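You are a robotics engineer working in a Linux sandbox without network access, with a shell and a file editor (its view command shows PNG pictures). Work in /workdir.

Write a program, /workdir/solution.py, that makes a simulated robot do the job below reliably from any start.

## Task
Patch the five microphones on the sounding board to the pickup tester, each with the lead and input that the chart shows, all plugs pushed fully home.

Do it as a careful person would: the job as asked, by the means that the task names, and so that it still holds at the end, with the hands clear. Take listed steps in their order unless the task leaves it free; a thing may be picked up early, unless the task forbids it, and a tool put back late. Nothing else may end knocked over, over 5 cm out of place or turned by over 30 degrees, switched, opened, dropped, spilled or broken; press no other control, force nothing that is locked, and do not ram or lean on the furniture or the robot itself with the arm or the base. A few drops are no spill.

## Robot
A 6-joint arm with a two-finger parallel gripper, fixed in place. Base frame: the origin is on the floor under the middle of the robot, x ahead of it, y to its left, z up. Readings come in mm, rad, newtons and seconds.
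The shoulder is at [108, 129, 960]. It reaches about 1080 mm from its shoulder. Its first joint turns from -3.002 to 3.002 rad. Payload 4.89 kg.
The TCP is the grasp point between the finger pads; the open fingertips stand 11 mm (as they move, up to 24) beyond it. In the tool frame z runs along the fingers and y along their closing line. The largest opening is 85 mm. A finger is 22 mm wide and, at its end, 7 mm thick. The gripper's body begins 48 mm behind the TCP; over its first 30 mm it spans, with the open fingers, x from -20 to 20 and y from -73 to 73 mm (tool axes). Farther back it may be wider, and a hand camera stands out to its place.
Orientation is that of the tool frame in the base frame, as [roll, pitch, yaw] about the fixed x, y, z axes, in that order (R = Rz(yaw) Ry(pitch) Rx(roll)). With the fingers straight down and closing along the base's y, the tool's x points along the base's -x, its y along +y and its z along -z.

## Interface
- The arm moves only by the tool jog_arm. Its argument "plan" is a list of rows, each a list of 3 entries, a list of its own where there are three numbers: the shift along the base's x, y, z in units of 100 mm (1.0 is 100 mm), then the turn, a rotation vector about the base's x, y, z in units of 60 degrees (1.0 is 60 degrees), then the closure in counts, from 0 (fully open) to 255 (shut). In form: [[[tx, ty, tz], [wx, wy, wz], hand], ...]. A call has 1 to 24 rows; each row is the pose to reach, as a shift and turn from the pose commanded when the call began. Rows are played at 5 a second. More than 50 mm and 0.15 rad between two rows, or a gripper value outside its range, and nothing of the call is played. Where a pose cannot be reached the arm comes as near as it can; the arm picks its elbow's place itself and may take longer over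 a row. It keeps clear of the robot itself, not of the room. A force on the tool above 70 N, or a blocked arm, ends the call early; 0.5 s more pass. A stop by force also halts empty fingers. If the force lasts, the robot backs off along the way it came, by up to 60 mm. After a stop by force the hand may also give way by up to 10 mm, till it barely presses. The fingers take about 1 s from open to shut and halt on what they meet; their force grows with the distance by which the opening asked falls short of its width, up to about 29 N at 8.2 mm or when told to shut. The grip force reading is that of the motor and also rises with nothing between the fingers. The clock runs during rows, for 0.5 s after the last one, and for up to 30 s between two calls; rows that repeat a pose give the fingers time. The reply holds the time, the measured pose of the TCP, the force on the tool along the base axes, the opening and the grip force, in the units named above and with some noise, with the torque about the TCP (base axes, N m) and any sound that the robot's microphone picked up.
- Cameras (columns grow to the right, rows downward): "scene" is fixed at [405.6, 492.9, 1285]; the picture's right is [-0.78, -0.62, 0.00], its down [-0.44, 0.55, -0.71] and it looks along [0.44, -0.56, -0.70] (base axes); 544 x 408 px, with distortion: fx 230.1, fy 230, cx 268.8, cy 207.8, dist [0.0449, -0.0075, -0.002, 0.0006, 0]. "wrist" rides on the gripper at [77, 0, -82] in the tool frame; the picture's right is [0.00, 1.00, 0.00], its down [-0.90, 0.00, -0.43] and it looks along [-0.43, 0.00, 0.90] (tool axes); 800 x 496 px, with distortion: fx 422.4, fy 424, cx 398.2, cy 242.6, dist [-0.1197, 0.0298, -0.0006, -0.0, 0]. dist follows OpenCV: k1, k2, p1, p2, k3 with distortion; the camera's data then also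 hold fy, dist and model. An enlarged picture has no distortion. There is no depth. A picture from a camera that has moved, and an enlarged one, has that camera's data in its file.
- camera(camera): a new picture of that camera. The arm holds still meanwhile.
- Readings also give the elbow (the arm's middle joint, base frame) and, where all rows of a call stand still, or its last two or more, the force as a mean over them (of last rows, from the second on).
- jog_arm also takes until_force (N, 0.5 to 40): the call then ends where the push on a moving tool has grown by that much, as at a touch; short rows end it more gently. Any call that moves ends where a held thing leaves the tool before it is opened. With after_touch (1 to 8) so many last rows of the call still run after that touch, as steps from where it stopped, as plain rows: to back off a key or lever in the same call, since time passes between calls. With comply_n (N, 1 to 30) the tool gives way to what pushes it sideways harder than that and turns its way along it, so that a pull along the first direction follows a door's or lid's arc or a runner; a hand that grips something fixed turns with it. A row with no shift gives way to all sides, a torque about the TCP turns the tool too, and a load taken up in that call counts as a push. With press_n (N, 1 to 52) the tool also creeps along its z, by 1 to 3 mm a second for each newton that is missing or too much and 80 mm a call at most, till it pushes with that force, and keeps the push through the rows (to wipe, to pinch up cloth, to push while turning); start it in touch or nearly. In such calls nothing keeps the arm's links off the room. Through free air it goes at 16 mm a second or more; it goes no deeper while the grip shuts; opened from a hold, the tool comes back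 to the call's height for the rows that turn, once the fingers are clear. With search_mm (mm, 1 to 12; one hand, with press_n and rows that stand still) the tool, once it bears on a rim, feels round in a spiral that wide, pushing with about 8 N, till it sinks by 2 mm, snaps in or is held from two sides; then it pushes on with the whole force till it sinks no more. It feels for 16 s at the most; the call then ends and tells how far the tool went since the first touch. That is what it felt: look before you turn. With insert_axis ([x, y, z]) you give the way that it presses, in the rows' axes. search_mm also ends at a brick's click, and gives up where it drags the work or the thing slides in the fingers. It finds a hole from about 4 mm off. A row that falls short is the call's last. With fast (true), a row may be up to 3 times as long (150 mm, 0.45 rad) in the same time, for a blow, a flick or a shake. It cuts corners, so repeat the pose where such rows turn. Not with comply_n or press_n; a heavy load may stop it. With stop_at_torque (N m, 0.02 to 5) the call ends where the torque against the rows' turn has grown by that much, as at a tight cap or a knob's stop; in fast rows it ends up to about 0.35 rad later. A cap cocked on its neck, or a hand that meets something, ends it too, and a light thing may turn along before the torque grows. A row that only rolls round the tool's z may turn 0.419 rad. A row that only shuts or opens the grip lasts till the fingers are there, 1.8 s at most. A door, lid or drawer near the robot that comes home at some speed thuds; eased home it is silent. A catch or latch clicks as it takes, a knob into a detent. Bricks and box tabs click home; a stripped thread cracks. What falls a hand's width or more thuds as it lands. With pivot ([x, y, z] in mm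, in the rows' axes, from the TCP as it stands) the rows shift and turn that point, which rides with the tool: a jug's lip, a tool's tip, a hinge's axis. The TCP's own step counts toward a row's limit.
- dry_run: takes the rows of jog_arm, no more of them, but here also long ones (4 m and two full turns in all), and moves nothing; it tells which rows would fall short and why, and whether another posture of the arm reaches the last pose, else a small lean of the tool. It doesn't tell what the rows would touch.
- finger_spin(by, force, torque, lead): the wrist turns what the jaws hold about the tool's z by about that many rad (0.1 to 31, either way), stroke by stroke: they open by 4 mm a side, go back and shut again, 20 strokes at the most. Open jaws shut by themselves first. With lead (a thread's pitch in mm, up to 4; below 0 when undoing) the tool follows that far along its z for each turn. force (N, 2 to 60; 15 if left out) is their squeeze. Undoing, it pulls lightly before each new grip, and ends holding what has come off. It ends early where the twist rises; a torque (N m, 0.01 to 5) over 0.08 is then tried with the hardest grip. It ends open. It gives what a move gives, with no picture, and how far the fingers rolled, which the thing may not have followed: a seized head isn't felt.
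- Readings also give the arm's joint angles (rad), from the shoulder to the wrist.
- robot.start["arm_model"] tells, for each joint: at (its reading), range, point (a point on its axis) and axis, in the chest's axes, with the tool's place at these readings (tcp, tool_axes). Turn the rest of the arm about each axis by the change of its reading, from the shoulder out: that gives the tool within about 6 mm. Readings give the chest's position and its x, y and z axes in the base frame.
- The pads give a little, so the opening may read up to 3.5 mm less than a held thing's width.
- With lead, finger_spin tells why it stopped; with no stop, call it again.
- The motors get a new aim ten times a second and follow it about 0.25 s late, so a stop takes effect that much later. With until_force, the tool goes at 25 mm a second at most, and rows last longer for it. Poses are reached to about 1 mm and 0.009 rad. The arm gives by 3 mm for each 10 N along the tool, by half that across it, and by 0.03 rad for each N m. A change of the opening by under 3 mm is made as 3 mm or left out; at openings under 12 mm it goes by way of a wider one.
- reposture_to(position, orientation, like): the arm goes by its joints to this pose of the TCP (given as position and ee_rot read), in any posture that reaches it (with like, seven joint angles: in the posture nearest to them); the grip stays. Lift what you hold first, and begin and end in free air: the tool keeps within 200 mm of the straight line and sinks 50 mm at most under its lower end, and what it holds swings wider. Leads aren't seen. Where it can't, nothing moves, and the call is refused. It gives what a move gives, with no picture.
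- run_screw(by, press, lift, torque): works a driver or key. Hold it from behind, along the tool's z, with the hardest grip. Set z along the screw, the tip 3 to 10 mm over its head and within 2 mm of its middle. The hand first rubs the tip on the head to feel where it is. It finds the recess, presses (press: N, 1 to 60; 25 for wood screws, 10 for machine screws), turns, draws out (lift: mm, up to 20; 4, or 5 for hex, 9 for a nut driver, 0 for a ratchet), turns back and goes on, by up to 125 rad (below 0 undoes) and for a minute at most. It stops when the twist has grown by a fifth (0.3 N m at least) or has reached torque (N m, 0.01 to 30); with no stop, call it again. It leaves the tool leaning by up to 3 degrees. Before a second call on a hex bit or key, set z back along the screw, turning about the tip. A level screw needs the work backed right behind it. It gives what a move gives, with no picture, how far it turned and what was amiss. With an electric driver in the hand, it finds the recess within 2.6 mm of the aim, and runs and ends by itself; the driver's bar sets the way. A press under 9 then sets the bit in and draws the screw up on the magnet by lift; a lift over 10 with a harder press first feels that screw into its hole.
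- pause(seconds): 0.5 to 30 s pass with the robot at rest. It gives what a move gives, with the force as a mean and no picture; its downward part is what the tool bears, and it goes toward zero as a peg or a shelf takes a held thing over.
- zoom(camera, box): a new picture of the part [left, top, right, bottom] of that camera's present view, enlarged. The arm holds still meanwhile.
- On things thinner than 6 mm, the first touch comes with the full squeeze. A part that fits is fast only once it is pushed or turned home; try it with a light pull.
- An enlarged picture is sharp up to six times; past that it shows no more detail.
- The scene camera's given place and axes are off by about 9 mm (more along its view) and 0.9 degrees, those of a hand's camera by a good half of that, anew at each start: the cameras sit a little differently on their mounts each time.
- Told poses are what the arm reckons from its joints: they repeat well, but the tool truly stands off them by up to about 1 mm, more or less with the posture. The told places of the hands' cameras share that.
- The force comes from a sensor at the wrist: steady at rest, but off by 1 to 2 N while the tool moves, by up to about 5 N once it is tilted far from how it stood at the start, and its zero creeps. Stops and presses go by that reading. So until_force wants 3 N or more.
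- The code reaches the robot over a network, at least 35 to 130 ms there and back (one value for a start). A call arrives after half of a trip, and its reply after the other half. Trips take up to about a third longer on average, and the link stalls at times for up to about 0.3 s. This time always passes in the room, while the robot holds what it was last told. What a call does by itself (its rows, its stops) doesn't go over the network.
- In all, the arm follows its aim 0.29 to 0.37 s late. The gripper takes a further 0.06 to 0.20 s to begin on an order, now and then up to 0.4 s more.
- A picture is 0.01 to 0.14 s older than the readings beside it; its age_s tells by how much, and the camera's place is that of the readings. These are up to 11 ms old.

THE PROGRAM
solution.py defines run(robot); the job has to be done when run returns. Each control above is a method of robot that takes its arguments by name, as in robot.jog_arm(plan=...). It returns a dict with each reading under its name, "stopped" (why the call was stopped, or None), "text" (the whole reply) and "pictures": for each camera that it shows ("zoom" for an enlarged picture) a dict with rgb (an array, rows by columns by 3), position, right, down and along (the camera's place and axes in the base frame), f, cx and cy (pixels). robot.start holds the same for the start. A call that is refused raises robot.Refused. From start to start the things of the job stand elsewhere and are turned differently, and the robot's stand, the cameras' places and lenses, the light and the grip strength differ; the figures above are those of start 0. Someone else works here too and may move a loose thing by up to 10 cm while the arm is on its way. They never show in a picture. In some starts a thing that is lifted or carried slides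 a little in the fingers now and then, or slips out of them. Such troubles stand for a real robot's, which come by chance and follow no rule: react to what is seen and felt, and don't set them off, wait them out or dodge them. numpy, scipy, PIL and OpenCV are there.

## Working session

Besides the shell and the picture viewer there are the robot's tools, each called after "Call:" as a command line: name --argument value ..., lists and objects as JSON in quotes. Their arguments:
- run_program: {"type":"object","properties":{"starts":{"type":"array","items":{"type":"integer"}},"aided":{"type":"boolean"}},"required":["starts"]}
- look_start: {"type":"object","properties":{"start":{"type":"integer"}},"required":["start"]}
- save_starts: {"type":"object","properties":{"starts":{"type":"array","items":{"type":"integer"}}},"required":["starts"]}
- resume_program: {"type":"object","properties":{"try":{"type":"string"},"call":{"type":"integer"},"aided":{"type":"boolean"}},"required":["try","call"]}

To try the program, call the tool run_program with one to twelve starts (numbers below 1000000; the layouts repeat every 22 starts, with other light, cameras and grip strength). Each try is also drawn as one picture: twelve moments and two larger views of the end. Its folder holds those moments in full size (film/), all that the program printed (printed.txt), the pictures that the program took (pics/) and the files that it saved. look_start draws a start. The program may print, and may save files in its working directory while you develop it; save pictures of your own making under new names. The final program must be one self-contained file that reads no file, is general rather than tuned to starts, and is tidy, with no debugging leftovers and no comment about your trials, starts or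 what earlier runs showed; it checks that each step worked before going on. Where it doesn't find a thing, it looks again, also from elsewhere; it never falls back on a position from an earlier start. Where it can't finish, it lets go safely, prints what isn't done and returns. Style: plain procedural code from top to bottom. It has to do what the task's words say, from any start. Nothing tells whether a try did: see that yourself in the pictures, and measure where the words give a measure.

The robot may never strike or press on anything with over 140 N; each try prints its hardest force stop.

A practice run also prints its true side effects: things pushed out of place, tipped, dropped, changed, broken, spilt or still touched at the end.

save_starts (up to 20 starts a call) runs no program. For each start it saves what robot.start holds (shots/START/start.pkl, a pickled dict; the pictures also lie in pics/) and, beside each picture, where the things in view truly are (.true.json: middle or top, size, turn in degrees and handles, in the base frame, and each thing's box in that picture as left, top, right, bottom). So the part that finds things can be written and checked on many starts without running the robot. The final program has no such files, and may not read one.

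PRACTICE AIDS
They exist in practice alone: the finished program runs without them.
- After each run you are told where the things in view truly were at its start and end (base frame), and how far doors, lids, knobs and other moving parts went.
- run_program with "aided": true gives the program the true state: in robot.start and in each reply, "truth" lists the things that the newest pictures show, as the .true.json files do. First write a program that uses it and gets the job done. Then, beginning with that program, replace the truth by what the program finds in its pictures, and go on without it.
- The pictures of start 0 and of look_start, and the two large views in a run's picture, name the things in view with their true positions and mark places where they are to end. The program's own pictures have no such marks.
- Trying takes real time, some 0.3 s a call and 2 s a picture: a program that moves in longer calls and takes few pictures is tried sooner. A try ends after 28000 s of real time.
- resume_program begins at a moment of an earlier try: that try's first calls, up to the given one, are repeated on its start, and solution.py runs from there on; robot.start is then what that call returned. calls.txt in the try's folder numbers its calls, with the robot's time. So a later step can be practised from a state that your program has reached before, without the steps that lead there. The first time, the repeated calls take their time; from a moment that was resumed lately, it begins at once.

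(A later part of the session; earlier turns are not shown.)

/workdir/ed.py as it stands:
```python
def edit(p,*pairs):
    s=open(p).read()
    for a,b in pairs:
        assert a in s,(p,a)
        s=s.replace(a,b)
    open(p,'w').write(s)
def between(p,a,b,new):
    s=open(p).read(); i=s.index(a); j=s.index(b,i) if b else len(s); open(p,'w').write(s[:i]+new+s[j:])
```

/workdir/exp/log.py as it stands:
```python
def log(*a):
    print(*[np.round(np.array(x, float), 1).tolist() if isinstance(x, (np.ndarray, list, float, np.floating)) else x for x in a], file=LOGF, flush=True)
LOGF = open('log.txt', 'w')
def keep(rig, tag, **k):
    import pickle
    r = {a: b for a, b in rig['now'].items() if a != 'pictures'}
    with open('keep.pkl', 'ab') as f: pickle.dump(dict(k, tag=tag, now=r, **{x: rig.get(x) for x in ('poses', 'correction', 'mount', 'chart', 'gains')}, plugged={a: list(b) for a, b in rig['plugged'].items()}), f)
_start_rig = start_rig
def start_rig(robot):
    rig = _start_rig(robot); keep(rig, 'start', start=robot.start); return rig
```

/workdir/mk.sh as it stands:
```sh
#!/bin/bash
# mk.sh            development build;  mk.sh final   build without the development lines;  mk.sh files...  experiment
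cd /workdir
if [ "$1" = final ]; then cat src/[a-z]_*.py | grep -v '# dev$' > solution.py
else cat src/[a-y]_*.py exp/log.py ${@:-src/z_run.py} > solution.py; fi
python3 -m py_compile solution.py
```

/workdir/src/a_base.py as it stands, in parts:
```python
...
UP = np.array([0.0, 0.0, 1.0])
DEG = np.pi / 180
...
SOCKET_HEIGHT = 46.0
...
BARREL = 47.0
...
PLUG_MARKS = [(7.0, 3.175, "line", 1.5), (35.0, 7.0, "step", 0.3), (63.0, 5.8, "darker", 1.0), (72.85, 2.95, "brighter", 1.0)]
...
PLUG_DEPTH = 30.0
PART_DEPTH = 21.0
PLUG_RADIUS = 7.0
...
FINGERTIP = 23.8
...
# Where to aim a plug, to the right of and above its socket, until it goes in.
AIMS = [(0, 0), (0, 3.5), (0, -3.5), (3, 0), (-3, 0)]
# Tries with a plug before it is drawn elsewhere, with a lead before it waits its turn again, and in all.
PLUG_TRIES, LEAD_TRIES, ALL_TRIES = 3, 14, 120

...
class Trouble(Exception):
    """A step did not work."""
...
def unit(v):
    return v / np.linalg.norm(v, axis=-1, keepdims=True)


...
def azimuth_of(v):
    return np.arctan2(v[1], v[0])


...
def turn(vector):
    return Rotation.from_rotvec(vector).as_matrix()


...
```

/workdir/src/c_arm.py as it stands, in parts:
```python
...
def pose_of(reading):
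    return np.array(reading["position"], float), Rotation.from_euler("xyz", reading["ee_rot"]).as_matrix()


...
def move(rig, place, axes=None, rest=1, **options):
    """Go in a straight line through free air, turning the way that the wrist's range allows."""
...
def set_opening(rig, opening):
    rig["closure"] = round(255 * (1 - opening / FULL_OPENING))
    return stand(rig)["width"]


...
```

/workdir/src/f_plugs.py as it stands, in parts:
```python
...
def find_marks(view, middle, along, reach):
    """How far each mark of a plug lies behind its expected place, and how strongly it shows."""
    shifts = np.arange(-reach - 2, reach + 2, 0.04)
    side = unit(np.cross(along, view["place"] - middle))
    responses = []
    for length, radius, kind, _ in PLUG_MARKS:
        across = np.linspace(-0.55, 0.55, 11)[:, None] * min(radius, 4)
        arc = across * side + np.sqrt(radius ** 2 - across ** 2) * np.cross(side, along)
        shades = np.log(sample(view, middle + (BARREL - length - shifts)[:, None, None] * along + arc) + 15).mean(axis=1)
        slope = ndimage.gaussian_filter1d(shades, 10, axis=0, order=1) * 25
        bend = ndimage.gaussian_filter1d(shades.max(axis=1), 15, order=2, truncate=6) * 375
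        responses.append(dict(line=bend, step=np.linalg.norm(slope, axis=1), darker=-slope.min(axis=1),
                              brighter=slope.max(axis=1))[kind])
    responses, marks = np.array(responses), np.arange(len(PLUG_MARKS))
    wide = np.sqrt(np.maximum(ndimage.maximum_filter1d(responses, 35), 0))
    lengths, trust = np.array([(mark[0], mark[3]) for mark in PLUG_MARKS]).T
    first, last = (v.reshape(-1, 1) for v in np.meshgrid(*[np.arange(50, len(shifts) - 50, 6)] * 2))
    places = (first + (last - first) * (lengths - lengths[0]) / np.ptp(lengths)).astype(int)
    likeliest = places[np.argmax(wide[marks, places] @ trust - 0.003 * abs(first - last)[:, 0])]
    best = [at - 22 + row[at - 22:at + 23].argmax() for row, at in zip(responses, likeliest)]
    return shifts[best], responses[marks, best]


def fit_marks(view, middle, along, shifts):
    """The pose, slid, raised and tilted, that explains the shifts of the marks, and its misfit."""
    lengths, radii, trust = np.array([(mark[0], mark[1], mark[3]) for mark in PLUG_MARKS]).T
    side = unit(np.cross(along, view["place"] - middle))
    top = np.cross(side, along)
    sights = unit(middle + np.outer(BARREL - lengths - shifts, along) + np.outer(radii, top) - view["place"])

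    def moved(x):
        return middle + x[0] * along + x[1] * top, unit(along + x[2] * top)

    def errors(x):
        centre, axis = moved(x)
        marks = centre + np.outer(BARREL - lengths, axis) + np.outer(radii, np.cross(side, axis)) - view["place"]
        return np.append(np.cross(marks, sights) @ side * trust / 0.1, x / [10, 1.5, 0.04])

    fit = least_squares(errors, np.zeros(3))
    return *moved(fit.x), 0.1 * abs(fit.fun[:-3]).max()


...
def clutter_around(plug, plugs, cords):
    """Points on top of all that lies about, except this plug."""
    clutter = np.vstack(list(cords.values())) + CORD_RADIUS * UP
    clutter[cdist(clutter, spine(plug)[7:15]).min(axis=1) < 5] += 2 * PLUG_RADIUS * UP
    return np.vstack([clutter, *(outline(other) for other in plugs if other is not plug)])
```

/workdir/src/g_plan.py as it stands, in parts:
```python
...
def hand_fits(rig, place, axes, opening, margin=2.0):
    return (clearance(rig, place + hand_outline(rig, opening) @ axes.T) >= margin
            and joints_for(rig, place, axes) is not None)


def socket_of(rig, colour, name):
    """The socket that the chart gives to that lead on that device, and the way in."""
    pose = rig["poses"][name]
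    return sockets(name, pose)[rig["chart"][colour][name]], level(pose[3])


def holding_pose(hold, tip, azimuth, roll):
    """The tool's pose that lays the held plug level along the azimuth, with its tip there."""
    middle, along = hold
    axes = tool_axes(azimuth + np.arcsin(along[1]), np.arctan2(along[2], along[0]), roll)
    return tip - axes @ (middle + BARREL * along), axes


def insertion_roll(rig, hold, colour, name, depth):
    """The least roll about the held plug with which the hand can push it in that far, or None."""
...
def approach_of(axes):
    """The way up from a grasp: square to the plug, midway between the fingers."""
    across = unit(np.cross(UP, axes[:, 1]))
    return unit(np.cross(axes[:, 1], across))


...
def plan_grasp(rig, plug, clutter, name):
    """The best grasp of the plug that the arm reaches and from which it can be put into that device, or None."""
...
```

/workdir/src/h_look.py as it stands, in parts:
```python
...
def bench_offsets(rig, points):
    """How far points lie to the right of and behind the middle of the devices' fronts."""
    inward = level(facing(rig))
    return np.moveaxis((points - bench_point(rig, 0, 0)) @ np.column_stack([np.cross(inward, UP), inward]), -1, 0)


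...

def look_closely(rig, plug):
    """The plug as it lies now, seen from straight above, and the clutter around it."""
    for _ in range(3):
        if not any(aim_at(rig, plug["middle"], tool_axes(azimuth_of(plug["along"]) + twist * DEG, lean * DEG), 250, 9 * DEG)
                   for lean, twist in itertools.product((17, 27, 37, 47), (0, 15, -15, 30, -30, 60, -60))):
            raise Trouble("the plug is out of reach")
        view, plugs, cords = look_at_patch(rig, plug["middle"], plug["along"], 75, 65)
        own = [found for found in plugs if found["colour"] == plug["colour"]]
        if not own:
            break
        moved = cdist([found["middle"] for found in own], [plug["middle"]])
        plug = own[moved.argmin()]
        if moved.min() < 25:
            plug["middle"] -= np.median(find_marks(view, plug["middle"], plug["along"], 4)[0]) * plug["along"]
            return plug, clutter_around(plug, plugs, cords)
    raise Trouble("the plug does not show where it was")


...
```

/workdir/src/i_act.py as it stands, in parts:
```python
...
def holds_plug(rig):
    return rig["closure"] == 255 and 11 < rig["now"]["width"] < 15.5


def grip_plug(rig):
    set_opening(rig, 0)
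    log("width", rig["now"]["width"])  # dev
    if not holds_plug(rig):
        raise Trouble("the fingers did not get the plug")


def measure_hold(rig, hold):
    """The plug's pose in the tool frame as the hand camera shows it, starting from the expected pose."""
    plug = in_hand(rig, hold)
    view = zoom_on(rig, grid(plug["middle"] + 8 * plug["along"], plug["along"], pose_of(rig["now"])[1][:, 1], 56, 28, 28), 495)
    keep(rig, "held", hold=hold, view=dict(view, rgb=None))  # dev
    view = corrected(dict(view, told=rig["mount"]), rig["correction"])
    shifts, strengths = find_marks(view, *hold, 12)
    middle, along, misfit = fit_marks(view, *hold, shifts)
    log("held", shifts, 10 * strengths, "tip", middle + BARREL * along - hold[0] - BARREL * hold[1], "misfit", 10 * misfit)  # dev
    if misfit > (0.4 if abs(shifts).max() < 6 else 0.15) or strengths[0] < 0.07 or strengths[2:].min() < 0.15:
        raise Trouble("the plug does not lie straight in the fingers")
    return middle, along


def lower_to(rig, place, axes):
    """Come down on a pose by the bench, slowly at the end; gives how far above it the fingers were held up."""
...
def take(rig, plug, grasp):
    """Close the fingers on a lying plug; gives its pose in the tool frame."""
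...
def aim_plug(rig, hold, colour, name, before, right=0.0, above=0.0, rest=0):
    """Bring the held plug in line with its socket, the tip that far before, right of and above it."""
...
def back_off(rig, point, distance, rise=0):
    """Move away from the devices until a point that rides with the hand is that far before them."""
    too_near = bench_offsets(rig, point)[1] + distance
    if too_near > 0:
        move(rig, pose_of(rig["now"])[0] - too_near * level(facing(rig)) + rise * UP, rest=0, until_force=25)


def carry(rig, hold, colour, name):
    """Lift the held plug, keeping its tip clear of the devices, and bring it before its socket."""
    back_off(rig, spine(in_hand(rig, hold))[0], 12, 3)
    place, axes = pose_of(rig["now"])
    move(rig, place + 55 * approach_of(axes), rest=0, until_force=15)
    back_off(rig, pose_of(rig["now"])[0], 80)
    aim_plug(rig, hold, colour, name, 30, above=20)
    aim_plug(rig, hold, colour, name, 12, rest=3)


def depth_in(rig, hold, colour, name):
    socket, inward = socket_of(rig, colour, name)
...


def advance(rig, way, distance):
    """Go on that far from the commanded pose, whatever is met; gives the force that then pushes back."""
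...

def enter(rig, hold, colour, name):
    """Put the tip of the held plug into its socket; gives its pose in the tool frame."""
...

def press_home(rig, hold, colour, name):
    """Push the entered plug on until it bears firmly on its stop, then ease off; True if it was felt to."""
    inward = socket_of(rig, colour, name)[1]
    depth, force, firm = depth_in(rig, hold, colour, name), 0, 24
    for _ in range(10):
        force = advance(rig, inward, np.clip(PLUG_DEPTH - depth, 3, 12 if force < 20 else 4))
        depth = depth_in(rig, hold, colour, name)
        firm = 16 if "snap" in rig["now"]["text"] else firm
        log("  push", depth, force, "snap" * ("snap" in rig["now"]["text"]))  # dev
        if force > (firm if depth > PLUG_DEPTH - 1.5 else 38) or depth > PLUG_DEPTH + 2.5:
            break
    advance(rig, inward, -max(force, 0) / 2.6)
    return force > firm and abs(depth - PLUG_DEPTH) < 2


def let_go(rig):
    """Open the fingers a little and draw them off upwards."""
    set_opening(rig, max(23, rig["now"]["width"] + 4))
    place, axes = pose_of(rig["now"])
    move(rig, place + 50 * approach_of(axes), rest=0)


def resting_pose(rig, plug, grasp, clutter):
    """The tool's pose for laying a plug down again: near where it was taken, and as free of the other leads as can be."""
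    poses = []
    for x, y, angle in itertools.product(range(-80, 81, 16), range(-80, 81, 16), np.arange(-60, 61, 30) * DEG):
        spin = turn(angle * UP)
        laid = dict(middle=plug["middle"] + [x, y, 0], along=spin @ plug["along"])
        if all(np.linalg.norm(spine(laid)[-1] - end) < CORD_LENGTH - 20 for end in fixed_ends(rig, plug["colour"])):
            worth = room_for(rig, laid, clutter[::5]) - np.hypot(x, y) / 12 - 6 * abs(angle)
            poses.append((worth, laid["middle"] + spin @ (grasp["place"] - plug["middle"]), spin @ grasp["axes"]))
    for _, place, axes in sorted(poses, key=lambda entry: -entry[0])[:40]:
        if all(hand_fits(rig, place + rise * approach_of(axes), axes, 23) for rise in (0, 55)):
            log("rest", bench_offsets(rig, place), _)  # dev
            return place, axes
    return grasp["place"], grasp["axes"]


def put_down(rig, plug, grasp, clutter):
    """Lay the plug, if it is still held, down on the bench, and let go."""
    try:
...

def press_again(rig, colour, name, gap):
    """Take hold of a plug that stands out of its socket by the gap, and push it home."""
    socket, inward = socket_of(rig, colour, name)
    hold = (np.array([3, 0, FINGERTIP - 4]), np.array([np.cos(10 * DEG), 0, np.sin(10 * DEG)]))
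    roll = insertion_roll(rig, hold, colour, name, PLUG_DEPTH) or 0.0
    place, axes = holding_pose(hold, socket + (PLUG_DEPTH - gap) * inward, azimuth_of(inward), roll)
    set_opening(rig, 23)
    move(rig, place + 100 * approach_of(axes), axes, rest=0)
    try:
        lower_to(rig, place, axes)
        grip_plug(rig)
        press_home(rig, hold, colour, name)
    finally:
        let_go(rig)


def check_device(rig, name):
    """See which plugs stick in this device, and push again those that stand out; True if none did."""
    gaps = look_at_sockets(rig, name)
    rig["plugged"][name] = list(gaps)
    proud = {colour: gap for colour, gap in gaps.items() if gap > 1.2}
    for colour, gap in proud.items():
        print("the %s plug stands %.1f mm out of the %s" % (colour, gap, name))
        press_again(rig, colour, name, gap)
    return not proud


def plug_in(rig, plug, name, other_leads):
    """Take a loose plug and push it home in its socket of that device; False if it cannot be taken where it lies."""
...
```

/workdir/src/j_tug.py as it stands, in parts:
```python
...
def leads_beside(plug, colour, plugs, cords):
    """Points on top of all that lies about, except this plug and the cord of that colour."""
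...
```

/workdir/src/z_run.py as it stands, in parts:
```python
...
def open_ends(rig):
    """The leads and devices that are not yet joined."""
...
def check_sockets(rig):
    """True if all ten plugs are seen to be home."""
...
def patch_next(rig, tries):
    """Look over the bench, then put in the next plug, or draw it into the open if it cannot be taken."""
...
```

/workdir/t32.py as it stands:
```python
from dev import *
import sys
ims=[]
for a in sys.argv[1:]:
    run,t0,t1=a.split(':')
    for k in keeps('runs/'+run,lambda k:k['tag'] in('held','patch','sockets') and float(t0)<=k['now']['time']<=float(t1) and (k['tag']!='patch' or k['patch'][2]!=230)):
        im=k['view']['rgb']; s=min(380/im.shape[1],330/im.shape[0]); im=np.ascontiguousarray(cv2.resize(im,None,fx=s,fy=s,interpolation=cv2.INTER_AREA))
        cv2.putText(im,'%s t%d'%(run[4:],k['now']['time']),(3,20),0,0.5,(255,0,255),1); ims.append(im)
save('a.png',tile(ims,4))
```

```bash
cd /workdir && grep -n "==" runs/027_start119/log.txt | head -30; awk '/== red tester/{f=1} f' runs/027_start119/log.txt | head -70; python3 t32.py 027_start119:500:640; ls runs/027_start119/film | head -20
```

```text
4:== green tester 0 50.4
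15:== green board 0 105.4
28:== blue tester 0 162.9
41:== blue board 0 220.4
44:== blue board 3 232.1
51:== blue board 0 277.1
64:== white board 0 335.3
76:== white tester 0 391.9
88:== red board 0 449.6
100:== red tester 0 504.0
113:== yellow board 0 560.7
126:== yellow tester 0 618.1
== red tester 0 504.0
grasp (0, 0, 10, 52) 20.0 3.5
down -0.1 [0.3, -0.5, 0.9]
width 13.6
held [-0.1, -0.2, -0.6, -0.8] [4.7, 9.9, 9.1, 6.4] tip [0.4, 0.0, -0.7] misfit 0.2
enter 0 0 5.8 1.4
  push 16.5 4.6 
  push 21.1 21.3 
  push 27.2 16.5 
  push 27.3 23.3 
  push 29.4 24.3 
hides {}
seen y(246,-209) y(-205,-199)
== yellow board 0 560.7
grasp (0, 10, 0, 49) 50.0 3.7
down 0.4 [0.5, -0.8, 0.8]
width 13.6
held [0.3, 0.2, -0.2, -0.3] [4.7, 11.7, 10.5, 9.2] tip [-0.3, -0.0, -0.0] misfit 0.1
enter 0 0 5.5 1.7
  push 17.4 4.2 
  push 20.4 25.3 
  push 30.7 10.2 snap
  push 31.3 15.4 
  push 31.1 23.5 
hides {}
seen y(283,-167)
== yellow tester 0 618.1
grasp (0, 20, 0, 46) 50.0 2.3
down -0.1 [0.4, -0.4, 0.3]
width 13.9
held [-0.2, -0.1, -0.3, -0.4] [2.5, 9.7, 12.1, 9.6] tip [0.4, 0.0, -0.5] misfit 0.1
enter 0 0 6.0 3.0
  push 16.1 5.7 
  push 19.7 23.0 
  push 27.8 15.1 
  push 31.2 14.8 snap
  push 31.2 20.8 
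socket red board -0.2 [-11.8, -10.2, -10.2, -10.4] [-0.0, 11.1, 9.9, 7.7] 1.0
socket yellow board -0.3 [-13.2, -10.6, -10.0, -10.3] [3.8, 5.7, 11.8, 10.2] 1.0
socket green board -0.3 [-13.1, -10.3, -10.2, -10.3] [4.7, 8.2, 9.2, 6.2] 1.0
socket blue board -0.2 [-14.6, -11.4, -10.0, -10.2] [2.9, 0.5, 10.1, 7.8] 1.0
socket white board -0.3 [-14.2, -11.3, -10.2, -10.3] [4.8, 0.3, 14.1, 11.1] 1.0
socket red tester 4.8 [-6.0, -5.2, -5.2, -5.5] [0.7, 10.8, 10.0, 8.1] 1.0
socket yellow tester -0.1 [-9.1, -10.0, -10.1, -10.3] [2.7, 8.2, 12.1, 9.4] 1.0
socket green tester -0.0 [-9.4, -10.0, -10.0, -10.2] [0.0, 7.3, 8.7, 7.2] 1.0
socket blue tester -0.0 [-8.1, -10.0, -10.0, -10.2] [0.5, 7.7, 10.3, 8.2] 1.0
socket white tester -0.3 [-10.6, -10.3, -10.2, -10.3] [0.1, 5.0, 13.9, 10.8] 1.0
down -0.1 [0.7, -1.8, 1.6]
width 13.9
  push 25.9 11.0 
  push 26.3 19.0 
  push 26.8 26.4 
  push 27.0 32.4 
  push 27.5 35.8 
  push 30.2 38.4 
socket red board -0.0 [-11.5, -10.0, -10.0, -10.2] [-0.1, 11.1, 9.7, 7.8] 1.0
socket yellow board -0.1 [-13.0, -10.3, -9.9, -10.1] [3.5, 6.3, 11.7, 9.9] 1.0
socket green board -0.1 [-13.0, -10.3, -10.0, -10.1] [4.7, 7.0, 8.7, 6.6] 1.0
socket blue board -0.1 [-14.4, -11.3, -9.8, -10.1] [2.7, 0.4, 10.0, 8.4] 1.0
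socket white board -0.2 [-14.2, -13.0, -10.0, -10.2] [4.8, 0.3, 14.0, 11.6] 1.0
socket red tester 3.4 [-6.2, -6.6, -6.6, -6.9] [0.7, 10.7, 10.1, 7.8] 1.0
socket yellow tester -0.2 [-9.2, -10.2, -10.2, -10.4] [2.6, 8.0, 12.1, 9.6] 1.0
socket green tester -0.2 [-9.3, -10.2, -10.2, -10.3] [0.1, 7.1, 8.6, 7.2] 1.0
socket blue tester -0.2 [-8.1, -10.2, -10.1, -10.3] [0.5, 7.4, 10.4, 8.0] 1.0
socket white tester -0.5 [-9.8, -10.5, -10.4, -10.6] [0.1, 4.8, 14.4, 11.5] 1.0
down 0.7 [0.2, -1.3, 1.1]
width 13.6
  push 26.3 9.9 
  push 26.7 19.2 
  push 26.8 25.0 
00_0s.png
01_98s.png
02_204s.png
03_504s.png
04_771s.png
05_1172s.png
06_1603s.png
07_2306s.png
08_2698s.png
09_3315s.png
10_3872s.png
11_4690s.png
```

View /workdir/v/a.png

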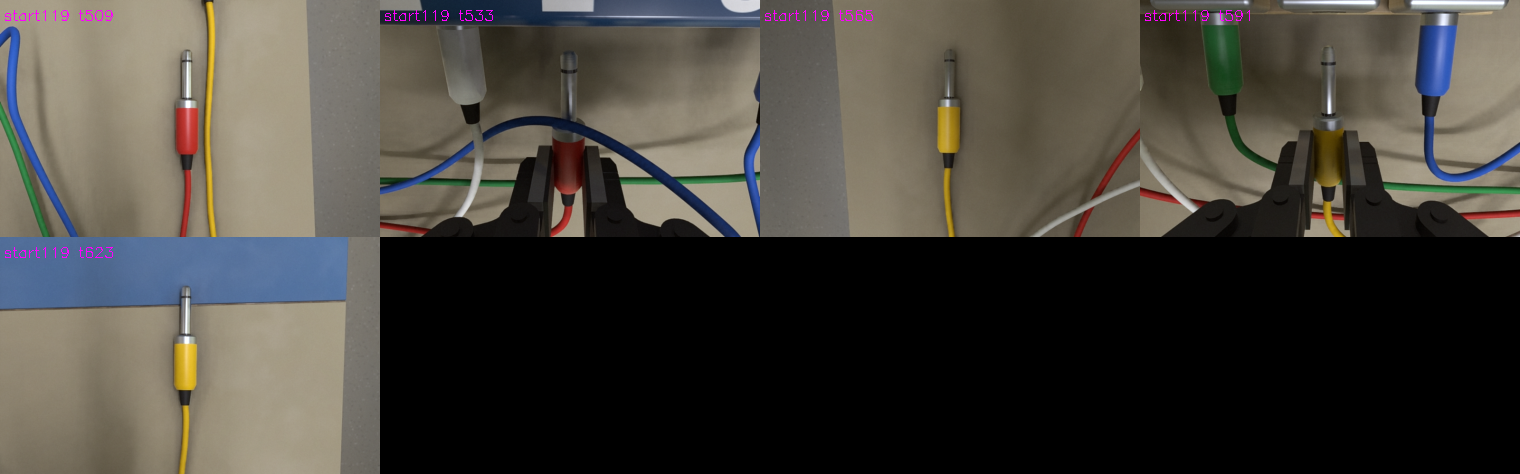

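```bash
cd /workdir && cp -r src src_027 && cat > e1.py <<'EOF'
from ed import *
edit('src/a_base.py',
 ("AIMS = [(0, 0), (0, 3.5), (0, -3.5), (3, 0), (-3, 0)]","AIMS = [(0, 0), (0, -3.5), (0, 3.5), (3, 0), (-3, 0)]"),
 ("# Tries with a plug before it is drawn elsewhere, with a lead before it waits its turn again, and in all.\nPLUG_TRIES, LEAD_TRIES, ALL_TRIES = 3, 14, 120",
  "# Tries with a plug before it is drawn elsewhere, with a lead before it waits its turn again, at the last check, and in all.\nPLUG_TRIES, LEAD_TRIES, LAST_CHECKS, ALL_TRIES = 3, 14, 8, 120"))
edit('src/f_plugs.py',
 ("def fit_marks(view, middle, along, shifts):","def fit_marks(view, middle, along, shifts, strengths):"),
 ("""for mark in PLUG_MARKS]).T
    side = unit(np.cross(along, view["place"] - middle))
    top =""","""for mark in PLUG_MARKS]).T
    trust = trust * np.clip(strengths / 0.2, 0, 1)
    side = unit(np.cross(along, view["place"] - middle))
    top ="""))
edit('src/h_look.py',
 ('''def look_closely(rig, plug):
    """The plug as it lies now, seen from straight above, and the clutter around it."""
''','''def look_closely(rig, plug, others):
    """The plug as it lies now, seen from straight above, and the clutter around it, with the other plugs seen before."""
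'''),
 ('''            return plug, clutter_around(plug, plugs, cords)
''','''            shown = [found["middle"] for found in plugs]
            plugs += [other for other in others if other["score"] > 0.4 and cdist([other["middle"]], shown).min() > 12]
            return plug, clutter_around(plug, plugs, cords)
'''))
edit('src/i_act.py',
 ("    if not holds_plug(rig):\n        raise Trouble(\"the fingers did not get the plug\")","    if not holds_plug(rig) or rig[\"now\"][\"width\"] < 12.4:\n        raise Trouble(\"the fingers did not get the plug\")"),
 ("fit_marks(view, *hold, shifts)","fit_marks(view, *hold, shifts, strengths)"),
 ('log("rest", bench_offsets(rig, place), _)','log("rest", bench_offsets(rig, place))'))
between('src/i_act.py','def press_home','def let_go','''def press_home(rig, hold, colour, name):
    """Push the entered plug on until it bears firmly on its stop, then ease off; True if it was heard and felt to go home."""
    inward = socket_of(rig, colour, name)[1]
    depth, force, snapped = depth_in(rig, hold, colour, name), 0, False
    for _ in range(10):
        force = advance(rig, inward, np.clip(PLUG_DEPTH - depth, 3, 12 if force < 20 else 4))
        depth = depth_in(rig, hold, colour, name)
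        snapped |= "snap" in rig["now"]["text"]
        log("  push", depth, force, "snap" * ("snap" in rig["now"]["text"]))  # dev
        firm = 38 if depth < PLUG_DEPTH - 1.5 else 16 if snapped else 24
        if force > firm or depth > PLUG_DEPTH + 2.5:
            break
    advance(rig, inward, -max(force, 0) / 2.6)
    return snapped and force > 16 and abs(depth - PLUG_DEPTH) < 2


def seat(rig, hold, colour, name):
    """Put the held plug into its socket, as far as there is room for the hand; True if it went home."""
    aim_plug(rig, hold, colour, name, 30, above=20)
    aim_plug(rig, hold, colour, name, 12, rest=3)
    hold = enter(rig, hold, colour, name)
    rig["plugged"][name].append(colour)
    if insertion_roll(rig, hold, colour, name, PLUG_DEPTH) is not None:
        return press_home(rig, hold, colour, name)
    advance(rig, socket_of(rig, colour, name)[1], PART_DEPTH - depth_in(rig, hold, colour, name))
    return False


def shed_cord(rig, colour, name):
    """Draw the held plug out of its socket and point it down, so that a cord that hangs on its shaft slides off."""
    inward = socket_of(rig, colour, name)[1]
    place, axes = pose_of(rig["now"])
    move(rig, place - 50 * inward, rest=0, until_force=35)
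    rig["plugged"][name].remove(colour)
    place = place - 80 * inward + 55 * UP
    move(rig, place, rest=0, until_force=15)
    for angle in (65, 55, 45, 35):
        tipped = turn(angle * DEG * np.cross(UP, inward)) @ axes
        if hand_fits(rig, place, tipped, 14, 8):
            log("shed", angle)  # dev
            move(rig, place, tipped, rest=5, until_force=15)
            move(rig, place, axes, rest=0, until_force=15)
            return


''')
edit('src/i_act.py',
 ('''def carry(rig, hold, colour, name):
    """Lift the held plug, keeping its tip clear of the devices, and bring it before its socket."""''','''def lift(rig, hold):
    """Lift the held plug, keeping it clear of the devices."""'''),
 ('''    back_off(rig, pose_of(rig["now"])[0], 80)
    aim_plug(rig, hold, colour, name, 30, above=20)
    aim_plug(rig, hold, colour, name, 12, rest=3)
''','''    back_off(rig, pose_of(rig["now"])[0], 80)
'''))
between('src/i_act.py','def press_again','def check_device','''def start_over(rig, hold, colour, name):
    """Take a plug that will not go home out again, free its shaft and put it in anew; failing that, lay it down."""
    socket, inward = socket_of(rig, colour, name)
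    shed_cord(rig, colour, name)
    try:
        seat(rig, hold, colour, name)
    except Trouble:
        plug = dict(colour=colour, along=inward, middle=socket - 160 * inward + (PLUG_RADIUS - SOCKET_HEIGHT) * UP)
        place, axes = holding_pose(hold, plug["middle"] + BARREL * inward, azimuth_of(inward), 0)
        put_down(rig, plug, dict(place=place, axes=axes), np.zeros((0, 3)))
        raise


def press_again(rig, colour, name, gap):
    """Take hold of a plug that stands out of its socket by the gap, and push it home."""
    socket, inward = socket_of(rig, colour, name)
    hold = (np.array([3, 0, FINGERTIP - 4]), np.array([np.cos(10 * DEG), 0, np.sin(10 * DEG)]))
    roll = insertion_roll(rig, hold, colour, name, PLUG_DEPTH) or 0.0
    place, axes = holding_pose(hold, socket + (PLUG_DEPTH - gap) * inward, azimuth_of(inward), roll)
    set_opening(rig, 23)
    move(rig, place + 100 * approach_of(axes), axes, rest=0)
    try:
        lower_to(rig, place, axes)
        grip_plug(rig)
        if not press_home(rig, hold, colour, name) and 2 < gap < 6 and "snap" not in heard:
            start_over(rig, hold, colour, name)
    finally:
        let_go(rig)


''')
EOF
grep -h -A12 "^down" runs/02[57]*/log.txt | grep -c snap; python3 - <<'EOF'
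import glob,re
# pushes without a snap, or press_again sequences
for f in sorted(glob.glob('/workdir/runs/02[0-9]_*/log.txt')):
    L=open(f).read().split('\n'); i=0; n=0
    while i<len(L):
        if L[i].startswith('  push'):
            j=i
            while L[j].startswith('  push'): j+=1
            seq=[l.split()[1:] for l in L[i:j]]
            if not any('snap' in s for s in seq) or L[i-1].startswith('width'):
                n+=1
                if n<4: print(f.split('/')[3],L[i-1][:18],' | '.join(' '.join(s) for s in seq))
            i=j
        else: i+=1
EOF
```

```text
234
021_start0 width 14.1 26.0 9.5 | 29.7 10.3 snap | 30.4 14.4 | 30.5 20.5 | 30.3 26.9
021_start0 width 14.1 26.1 9.8 | 30.0 10.0 snap | 30.4 18.0 | 30.5 26.4
021_start0 width 14.1 19.9 20.0 | 29.0 10.3 snap | 29.9 13.9 | 29.9 20.5 | 30.0 27.0
021_start7 width 13.9 26.0 9.0 | 29.3 9.7 snap | 30.5 14.4 | 30.5 20.2 | 30.6 26.6
021_start7 width 13.9 25.6 9.5 | 29.5 9.5 snap | 29.7 17.7 | 29.8 28.5
021_start7 width 13.9 26.4 8.5 | 29.6 9.4 snap | 30.0 14.4 | 30.3 20.7 | 30.2 28.6
022_start3 width 14.0 25.3 10.2 | 30.2 10.2 snap | 30.3 17.2 | 30.3 24.5
022_start4 width 13.7 25.2 9.1 | 29.6 9.1 snap | 30.4 13.5 | 30.4 19.6 | 30.4 27.1
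022_start4 width 13.7 26.0 9.2 | 29.6 9.3 snap | 29.6 14.9 | 29.6 21.1 | 29.8 28.2
022_start6 width 14.0 25.1 9.0 | 29.7 8.8 snap | 29.9 14.4 | 30.0 20.7 | 30.0 27.4
023_start15 width 13.7 28.6 8.5 | 29.6 14.4 | 29.7 22.4 | 29.7 31.4
023_start15 width 13.7 28.6 5.2 | 29.0 13.4 | 29.0 19.6 | 29.0 27.7
024_start15 width 14.0 25.8 9.0 | 29.5 10.5 snap | 29.5 16.8
024_start15 width 13.7 26.7 9.7 | 28.9 12.9 snap | 28.9 18.9
024_start15 width 13.7 27.1 9.2 | 29.4 8.8 snap | 29.8 16.5
025_start112 width 14.1 20.1 18.9 | 29.9 20.7 snap
025_start112 width 13.4 26.4 9.3 | 29.2 10.8 snap | 29.3 16.6
025_start112 width 14.1 26.3 9.1 | 29.8 11.6 snap | 29.8 18.5
025_start117 width 14.0 24.5 11.0 | 30.0 10.2 snap | 30.6 15.9 | 30.8 21.7
025_start117 width 14.0 27.0 9.8 | 29.7 9.5 snap | 30.5 14.8 | 30.6 24.0
025_start117 width 14.0 25.9 9.1 | 29.8 9.2 snap | 30.1 13.9 | 30.1 22.1
025_start118 width 13.5 20.9 18.0 | 31.0 14.5 snap | 31.0 21.9
025_start118 width 13.5 26.0 10.3 | 30.0 10.3 snap | 30.3 17.6
025_start118 width 14.0 26.1 9.9 | 29.6 9.8 snap | 30.3 14.1 | 30.3 18.5
025_start119 width 13.9 25.0 9.8 | 29.7 10.3 snap | 29.8 17.0
025_start119 width 13.6 25.6 9.8 | 29.4 10.1 snap | 29.6 18.2
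025_start119 width 13.9 24.5 10.1 | 29.8 10.6 snap | 29.8 17.7
025_start121 width 13.9 26.7 9.6 | 29.8 10.3 snap | 29.9 19.8
025_start121 width 13.9 26.0 10.4 | 29.3 10.0 snap | 30.3 15.3 | 30.3 21.4
025_start121 width 13.5 26.3 10.1 | 29.7 10.1 snap | 29.7 16.9
025_start122 width 14.0 26.4 9.1 | 29.9 9.3 snap | 30.3 15.4 | 30.4 23.0
025_start122 width 14.0 25.6 9.7 | 30.4 9.6 snap | 30.4 14.6 | 30.5 23.8
025_start122 width 14.0 26.1 9.5 | 29.7 10.0 snap | 29.8 18.9
025_start123 width 13.9 24.8 9.1 | 29.7 10.1 snap | 29.7 14.9 | 29.7 21.2
025_start123 width 13.9 25.8 9.8 | 29.6 9.3 snap | 29.8 16.1
025_start123 width 13.7 24.7 9.3 | 30.5 9.3 snap | 30.6 15.3 | 30.6 21.9
025_start125 width 14.1 25.0 9.1 | 29.5 9.8 snap | 30.1 14.4 | 30.1 21.6
025_start125 width 14.1 26.9 9.3 | 29.6 9.6 snap | 29.7 19.5
025_start125 width 13.5 24.8 9.8 | 29.8 10.3 snap | 29.8 17.3
025_start126 width 13.9 25.3 9.2 | 29.6 9.5 snap | 30.1 15.9 | 30.1 21.2
025_start126 width 13.6 26.7 9.9 | 29.9 10.2 snap | 30.0 17.0
025_start126 width 13.9 25.7 9.8 | 30.0 9.5 snap | 30.1 14.4 | 30.3 22.1
025_start127 width 13.9 27.0 8.8 | 29.5 8.8 snap | 30.6 15.4 | 30.8 21.4
025_start127 width 13.9 25.9 9.1 | 30.5 9.1 snap | 31.0 12.4 | 31.0 19.2
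025_start127 width 13.6 25.8 9.9 | 30.1 9.5 snap | 30.7 12.5 | 30.8 19.7
025_start128 width 13.5 25.7 9.4 | 29.3 11.6 snap | 29.4 19.0
025_start128 width 13.9 26.1 10.0 | 30.1 10.1 snap | 30.2 17.9
025_start128 width 13.9 24.1 8.7 | 29.3 10.4 snap | 29.4 15.8 | 29.4 23.3
025_start130 width 14.0 26.1 9.0 | 29.9 9.2 snap | 30.3 14.8 | 30.3 20.9
025_start130 width 14.0 25.9 9.3 | 29.6 10.3 snap | 29.6 19.7
025_start130 width 14.0 24.3 9.8 | 29.9 10.2 snap | 29.9 17.8
027_start119 enter 0 0 5.8 1.4 16.5 4.6 | 21.1 21.3 | 27.2 16.5 | 27.3 23.3 | 29.4 24.3
027_start119 width 13.9 25.9 11.0 | 26.3 19.0 | 26.8 26.4 | 27.0 32.4 | 27.5 35.8 | 30.2 38.4
027_start119 width 13.6 26.3 9.9 | 26.7 19.2 | 26.8 25.0 | 26.8 31.0 | 28.1 34.4 | 30.3 36.1
027_start122 width 14.0 23.7 9.4 | 29.8 9.8 snap | 30.1 16.6
027_start136 width 13.9 25.2 10.7 | 29.8 11.9 snap | 30.0 16.5
027_start142 enter 0 0 5.9 1.0 17.9 1.0 | 29.8 0.7 | 32.9 0.8
028_start142 enter 0 0 5.9 1.7 17.1 3.8
```

```bash
cd /workdir && python3 - <<'EOF'
s=open('e1.py').read()
s=s.replace('return snapped and force > 16 and abs(depth - PLUG_DEPTH) < 2','return snapped').replace('True if it was heard and felt to go home','True if it was heard to snap in')
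s=s.replace(' and 2 < gap < 6 and "snap" not in heard:',' and gap > 2:')
s=s.replace('''    shed_cord(rig, colour, name)
    try:
        seat(''','''    try:
        shed_cord(rig, colour, name)
        seat(''')
s+='''
between('src/i_act.py','def plug_in',None,"""def plug_in(rig, plug, name, plugs, cords):
    \\"\\"\\"Take a loose plug and push it home in its socket of that device; False if it cannot be taken where it lies.\\"\\"\\"
    colour = plug["colour"]
    other_leads = leads_beside(plug, colour, plugs, cords)
    plug, clutter = look_closely(rig, plug, [other for other in plugs if other is not plug])
    grasp = plan_grasp(rig, plug, clutter, name)
    if grasp is None:
        return False
    log("grasp", grasp["info"], grasp["opening"], grasp["bite"])  # dev
    try:
        hold = take(rig, plug, grasp)
        lift(rig, hold)
        home = seat(rig, hold, colour, name)
    except Trouble:
        put_down(rig, plug, grasp, other_leads)
        raise
    let_go(rig)
    if not home:
        check_device(rig, name)
    if colour not in rig["plugged"][name]:
        raise Trouble("the plug has not stayed in its socket")
    return True


""")
edit('src/z_run.py',("plug_in(rig, plug, name, leads_beside(plug, colour, plugs, cords))","plug_in(rig, plug, name, plugs, cords)"))
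between('src/z_run.py','    for _ in range(ALL_TRIES)','        except Trouble as trouble',"""    for _ in range(ALL_TRIES):
        try:
            if any(tries[colour] < 2 * LEAD_TRIES for colour, _ in open_ends(rig)):
                patch_next(rig, tries)
            elif open_ends(rig) or tries["last check"] == LAST_CHECKS:
                break
            else:
                tries["last check"] += 1
                if check_sockets(rig):
                    return True
""")
'''
open('e1.py','w').write(s)
EOF
python3 e1.py && ./mk.sh && python3 res.py 027_start119 504 8
```

```text
['228', '504.0', 's', 'jog_arm']
```

Call:
resume_program --try "027_start119" --call 228

```text
start 119: the program ran to its end; ended at 753 s after 115 calls; force stops 0; side effects: none; picture: runs/031_start119/film.png
truly, at the start (base frame, mm): red patch lead middle [620.0, 428.0, 743.0]; red jack plug middle [451.0, 262.0, 747.0], turned -50.0 degrees; red jack plug middle [790.0, 592.0, 747.0], turned -49.0 degrees; white patch lead middle [716.0, 395.0, 743.0]; white jack plug middle [551.0, 225.0, 747.0], turned -49.0 degrees; white jack plug middle [883.0, 563.0, 747.0], turned -48.0 degrees; green patch lead middle [564.0, 524.0, 743.0]; green jack plug middle [385.0, 369.0, 747.0], turned -54.0 degrees; green jack plug middle [744.0, 677.0, 747.0], turned -53.0 degrees; yellow patch lead middle [671.0, 410.0, 743.0]; yellow jack plug middle [501.0, 245.0, 747.0], turned -50.0 degrees; yellow jack plug middle [842.0, 573.0, 747.0], turned -50.0 degrees; blue patch lead middle [593.0, 460.0, 743.0]; blue jack plug middle [427.0, 292.0, 747.0], turned -49.0 degrees; blue jack plug middle [761.0, 627.0, 747.0], turned -49.0 degrees; patch chart middle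 [350.0, 721.0, 873.0], turned 52.0 degrees
truly, at the end (base frame, mm): red patch lead middle [539.0, 419.0, 761.0]; red jack plug middle [364.0, 374.0, 786.0], turned 64.0 degrees; red jack plug middle [589.0, 599.0, 786.0], turned 45.0 degrees; white patch lead middle [559.0, 404.0, 762.0]; white jack plug middle [560.0, 571.0, 786.0], turned 45.0 degrees; green patch lead middle [603.0, 508.0, 765.0]; green jack plug middle [673.0, 684.0, 786.0], turned -134.0 degrees; yellow patch lead middle [620.0, 463.0, 763.0]; yellow jack plug middle [457.0, 468.0, 786.0], turned 118.0 degrees; yellow jack plug middle [617.0, 627.0, 786.0], turned 50.0 degrees; blue patch lead middle [612.0, 546.0, 766.0]; blue jack plug middle [488.0, 499.0, 786.0], turned -135.0 degrees; blue jack plug middle [645.0, 656.0, 786.0], turned 26.0 degrees; piezo ring middle [820.0, 786.0, 747.0], turned 45.0 degrees; red scrap tray middle [763.0, 863.0, 752.0], turned 45.0 degrees; patch chart middle [350.0, 721.0, 873.0], turned 52.0 degrees
the red plug stands 4.6 mm out of the tester
red lead is in the tester
yellow lead is in the board
yellow lead is in the tester
True []
```

```bash
cd /workdir && head -52 runs/031_start119/log.txt; python3 t32.py 031_start119:500:640
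```

```text
hides {}
seen r(147,-189) y(246,-209) y(-205,-196)
== red tester 0 505.6
grasp (0, 0, 10, 52) 20.0 3.5
down 0.1 [-0.1, -1.1, 1.1]
width 13.6
held [0.0, -0.1, -0.6, -1.0] [4.6, 10.0, 9.3, 6.3] tip [0.2, 0.0, -0.6] misfit 0.1
enter 0 0 5.5 1.3
  push 15.9 5.5 
  push 26.4 9.8 
  push 27.1 14.7 
  push 27.5 21.3 
  push 28.1 26.9 
  push 29.0 31.1 
socket red tester 4.6 [-6.2, -5.4, -5.4, -5.6] [0.7, 11.0, 10.0, 7.5] 1.0
socket yellow tester -3.4 [-12.4, -13.4, -13.7, -13.4] [3.0, 2.1, 1.1, 0.1] 0.0
socket green tester 0.0 [-8.1, -10.0, -10.0, -10.1] [0.0, 7.4, 8.7, 7.0] 1.0
socket blue tester 0.1 [-8.1, -9.9, -9.8, -10.1] [0.4, 7.5, 10.2, 8.5] 1.0
socket white tester -0.2 [-10.0, -10.2, -10.0, -10.2] [0.0, 4.3, 13.7, 11.7] 1.0
down 0.1 [0.3, -1.3, 1.1]
width 13.9
  push 26.0 10.3 
  push 26.8 19.2 
  push 26.9 24.1 
  push 27.6 28.3 
  push 28.0 34.7 
  push 29.6 36.2 
shed 55
held [1.4, 1.3, 0.9, 0.6] [4.4, 11.0, 8.9, 7.0] tip [-1.3, 0.0, -0.6] misfit 0.2
enter 0 0 5.9 1.2
  push 17.1 5.0 
  push 26.5 10.6 
  push 29.7 10.4 snap
  push 30.8 12.9 
  push 30.8 19.9 
hides {}
seen y(245,-209) y(-206,-200)
== yellow board 0 636.6
grasp (0, 10, 0, 49) 50.0 3.7
down -0.3 [0.3, -1.4, 0.2]
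width 13.6
held [0.4, 0.2, -0.2, -0.4] [4.4, 10.2, 10.5, 9.5] tip [-0.5, -0.0, 0.3] misfit 0.1
enter 0 0 5.8 1.7
  push 17.3 4.5 
  push 21.0 25.3 
  push 30.7 10.8 snap
  push 31.2 18.2 
hides {}
seen y(285,-160)
== yellow tester 0 692.4
grasp (0, 20, 0, 46) 50.0 2.3
down -0.8 [0.1, -0.9, 0.4]
```

View /workdir/v/a.png

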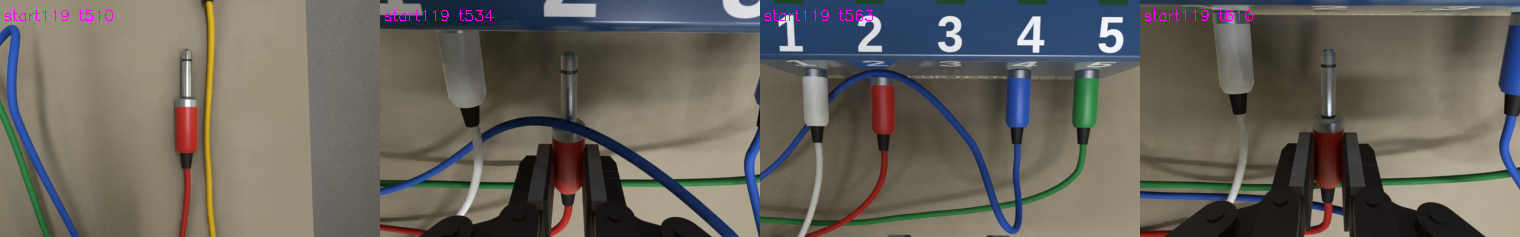

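```bash
cd /workdir && ./mk.sh && df -h . | tail -1
```

```text
/dev/vda        252G  4.6G   77G   6% /
```

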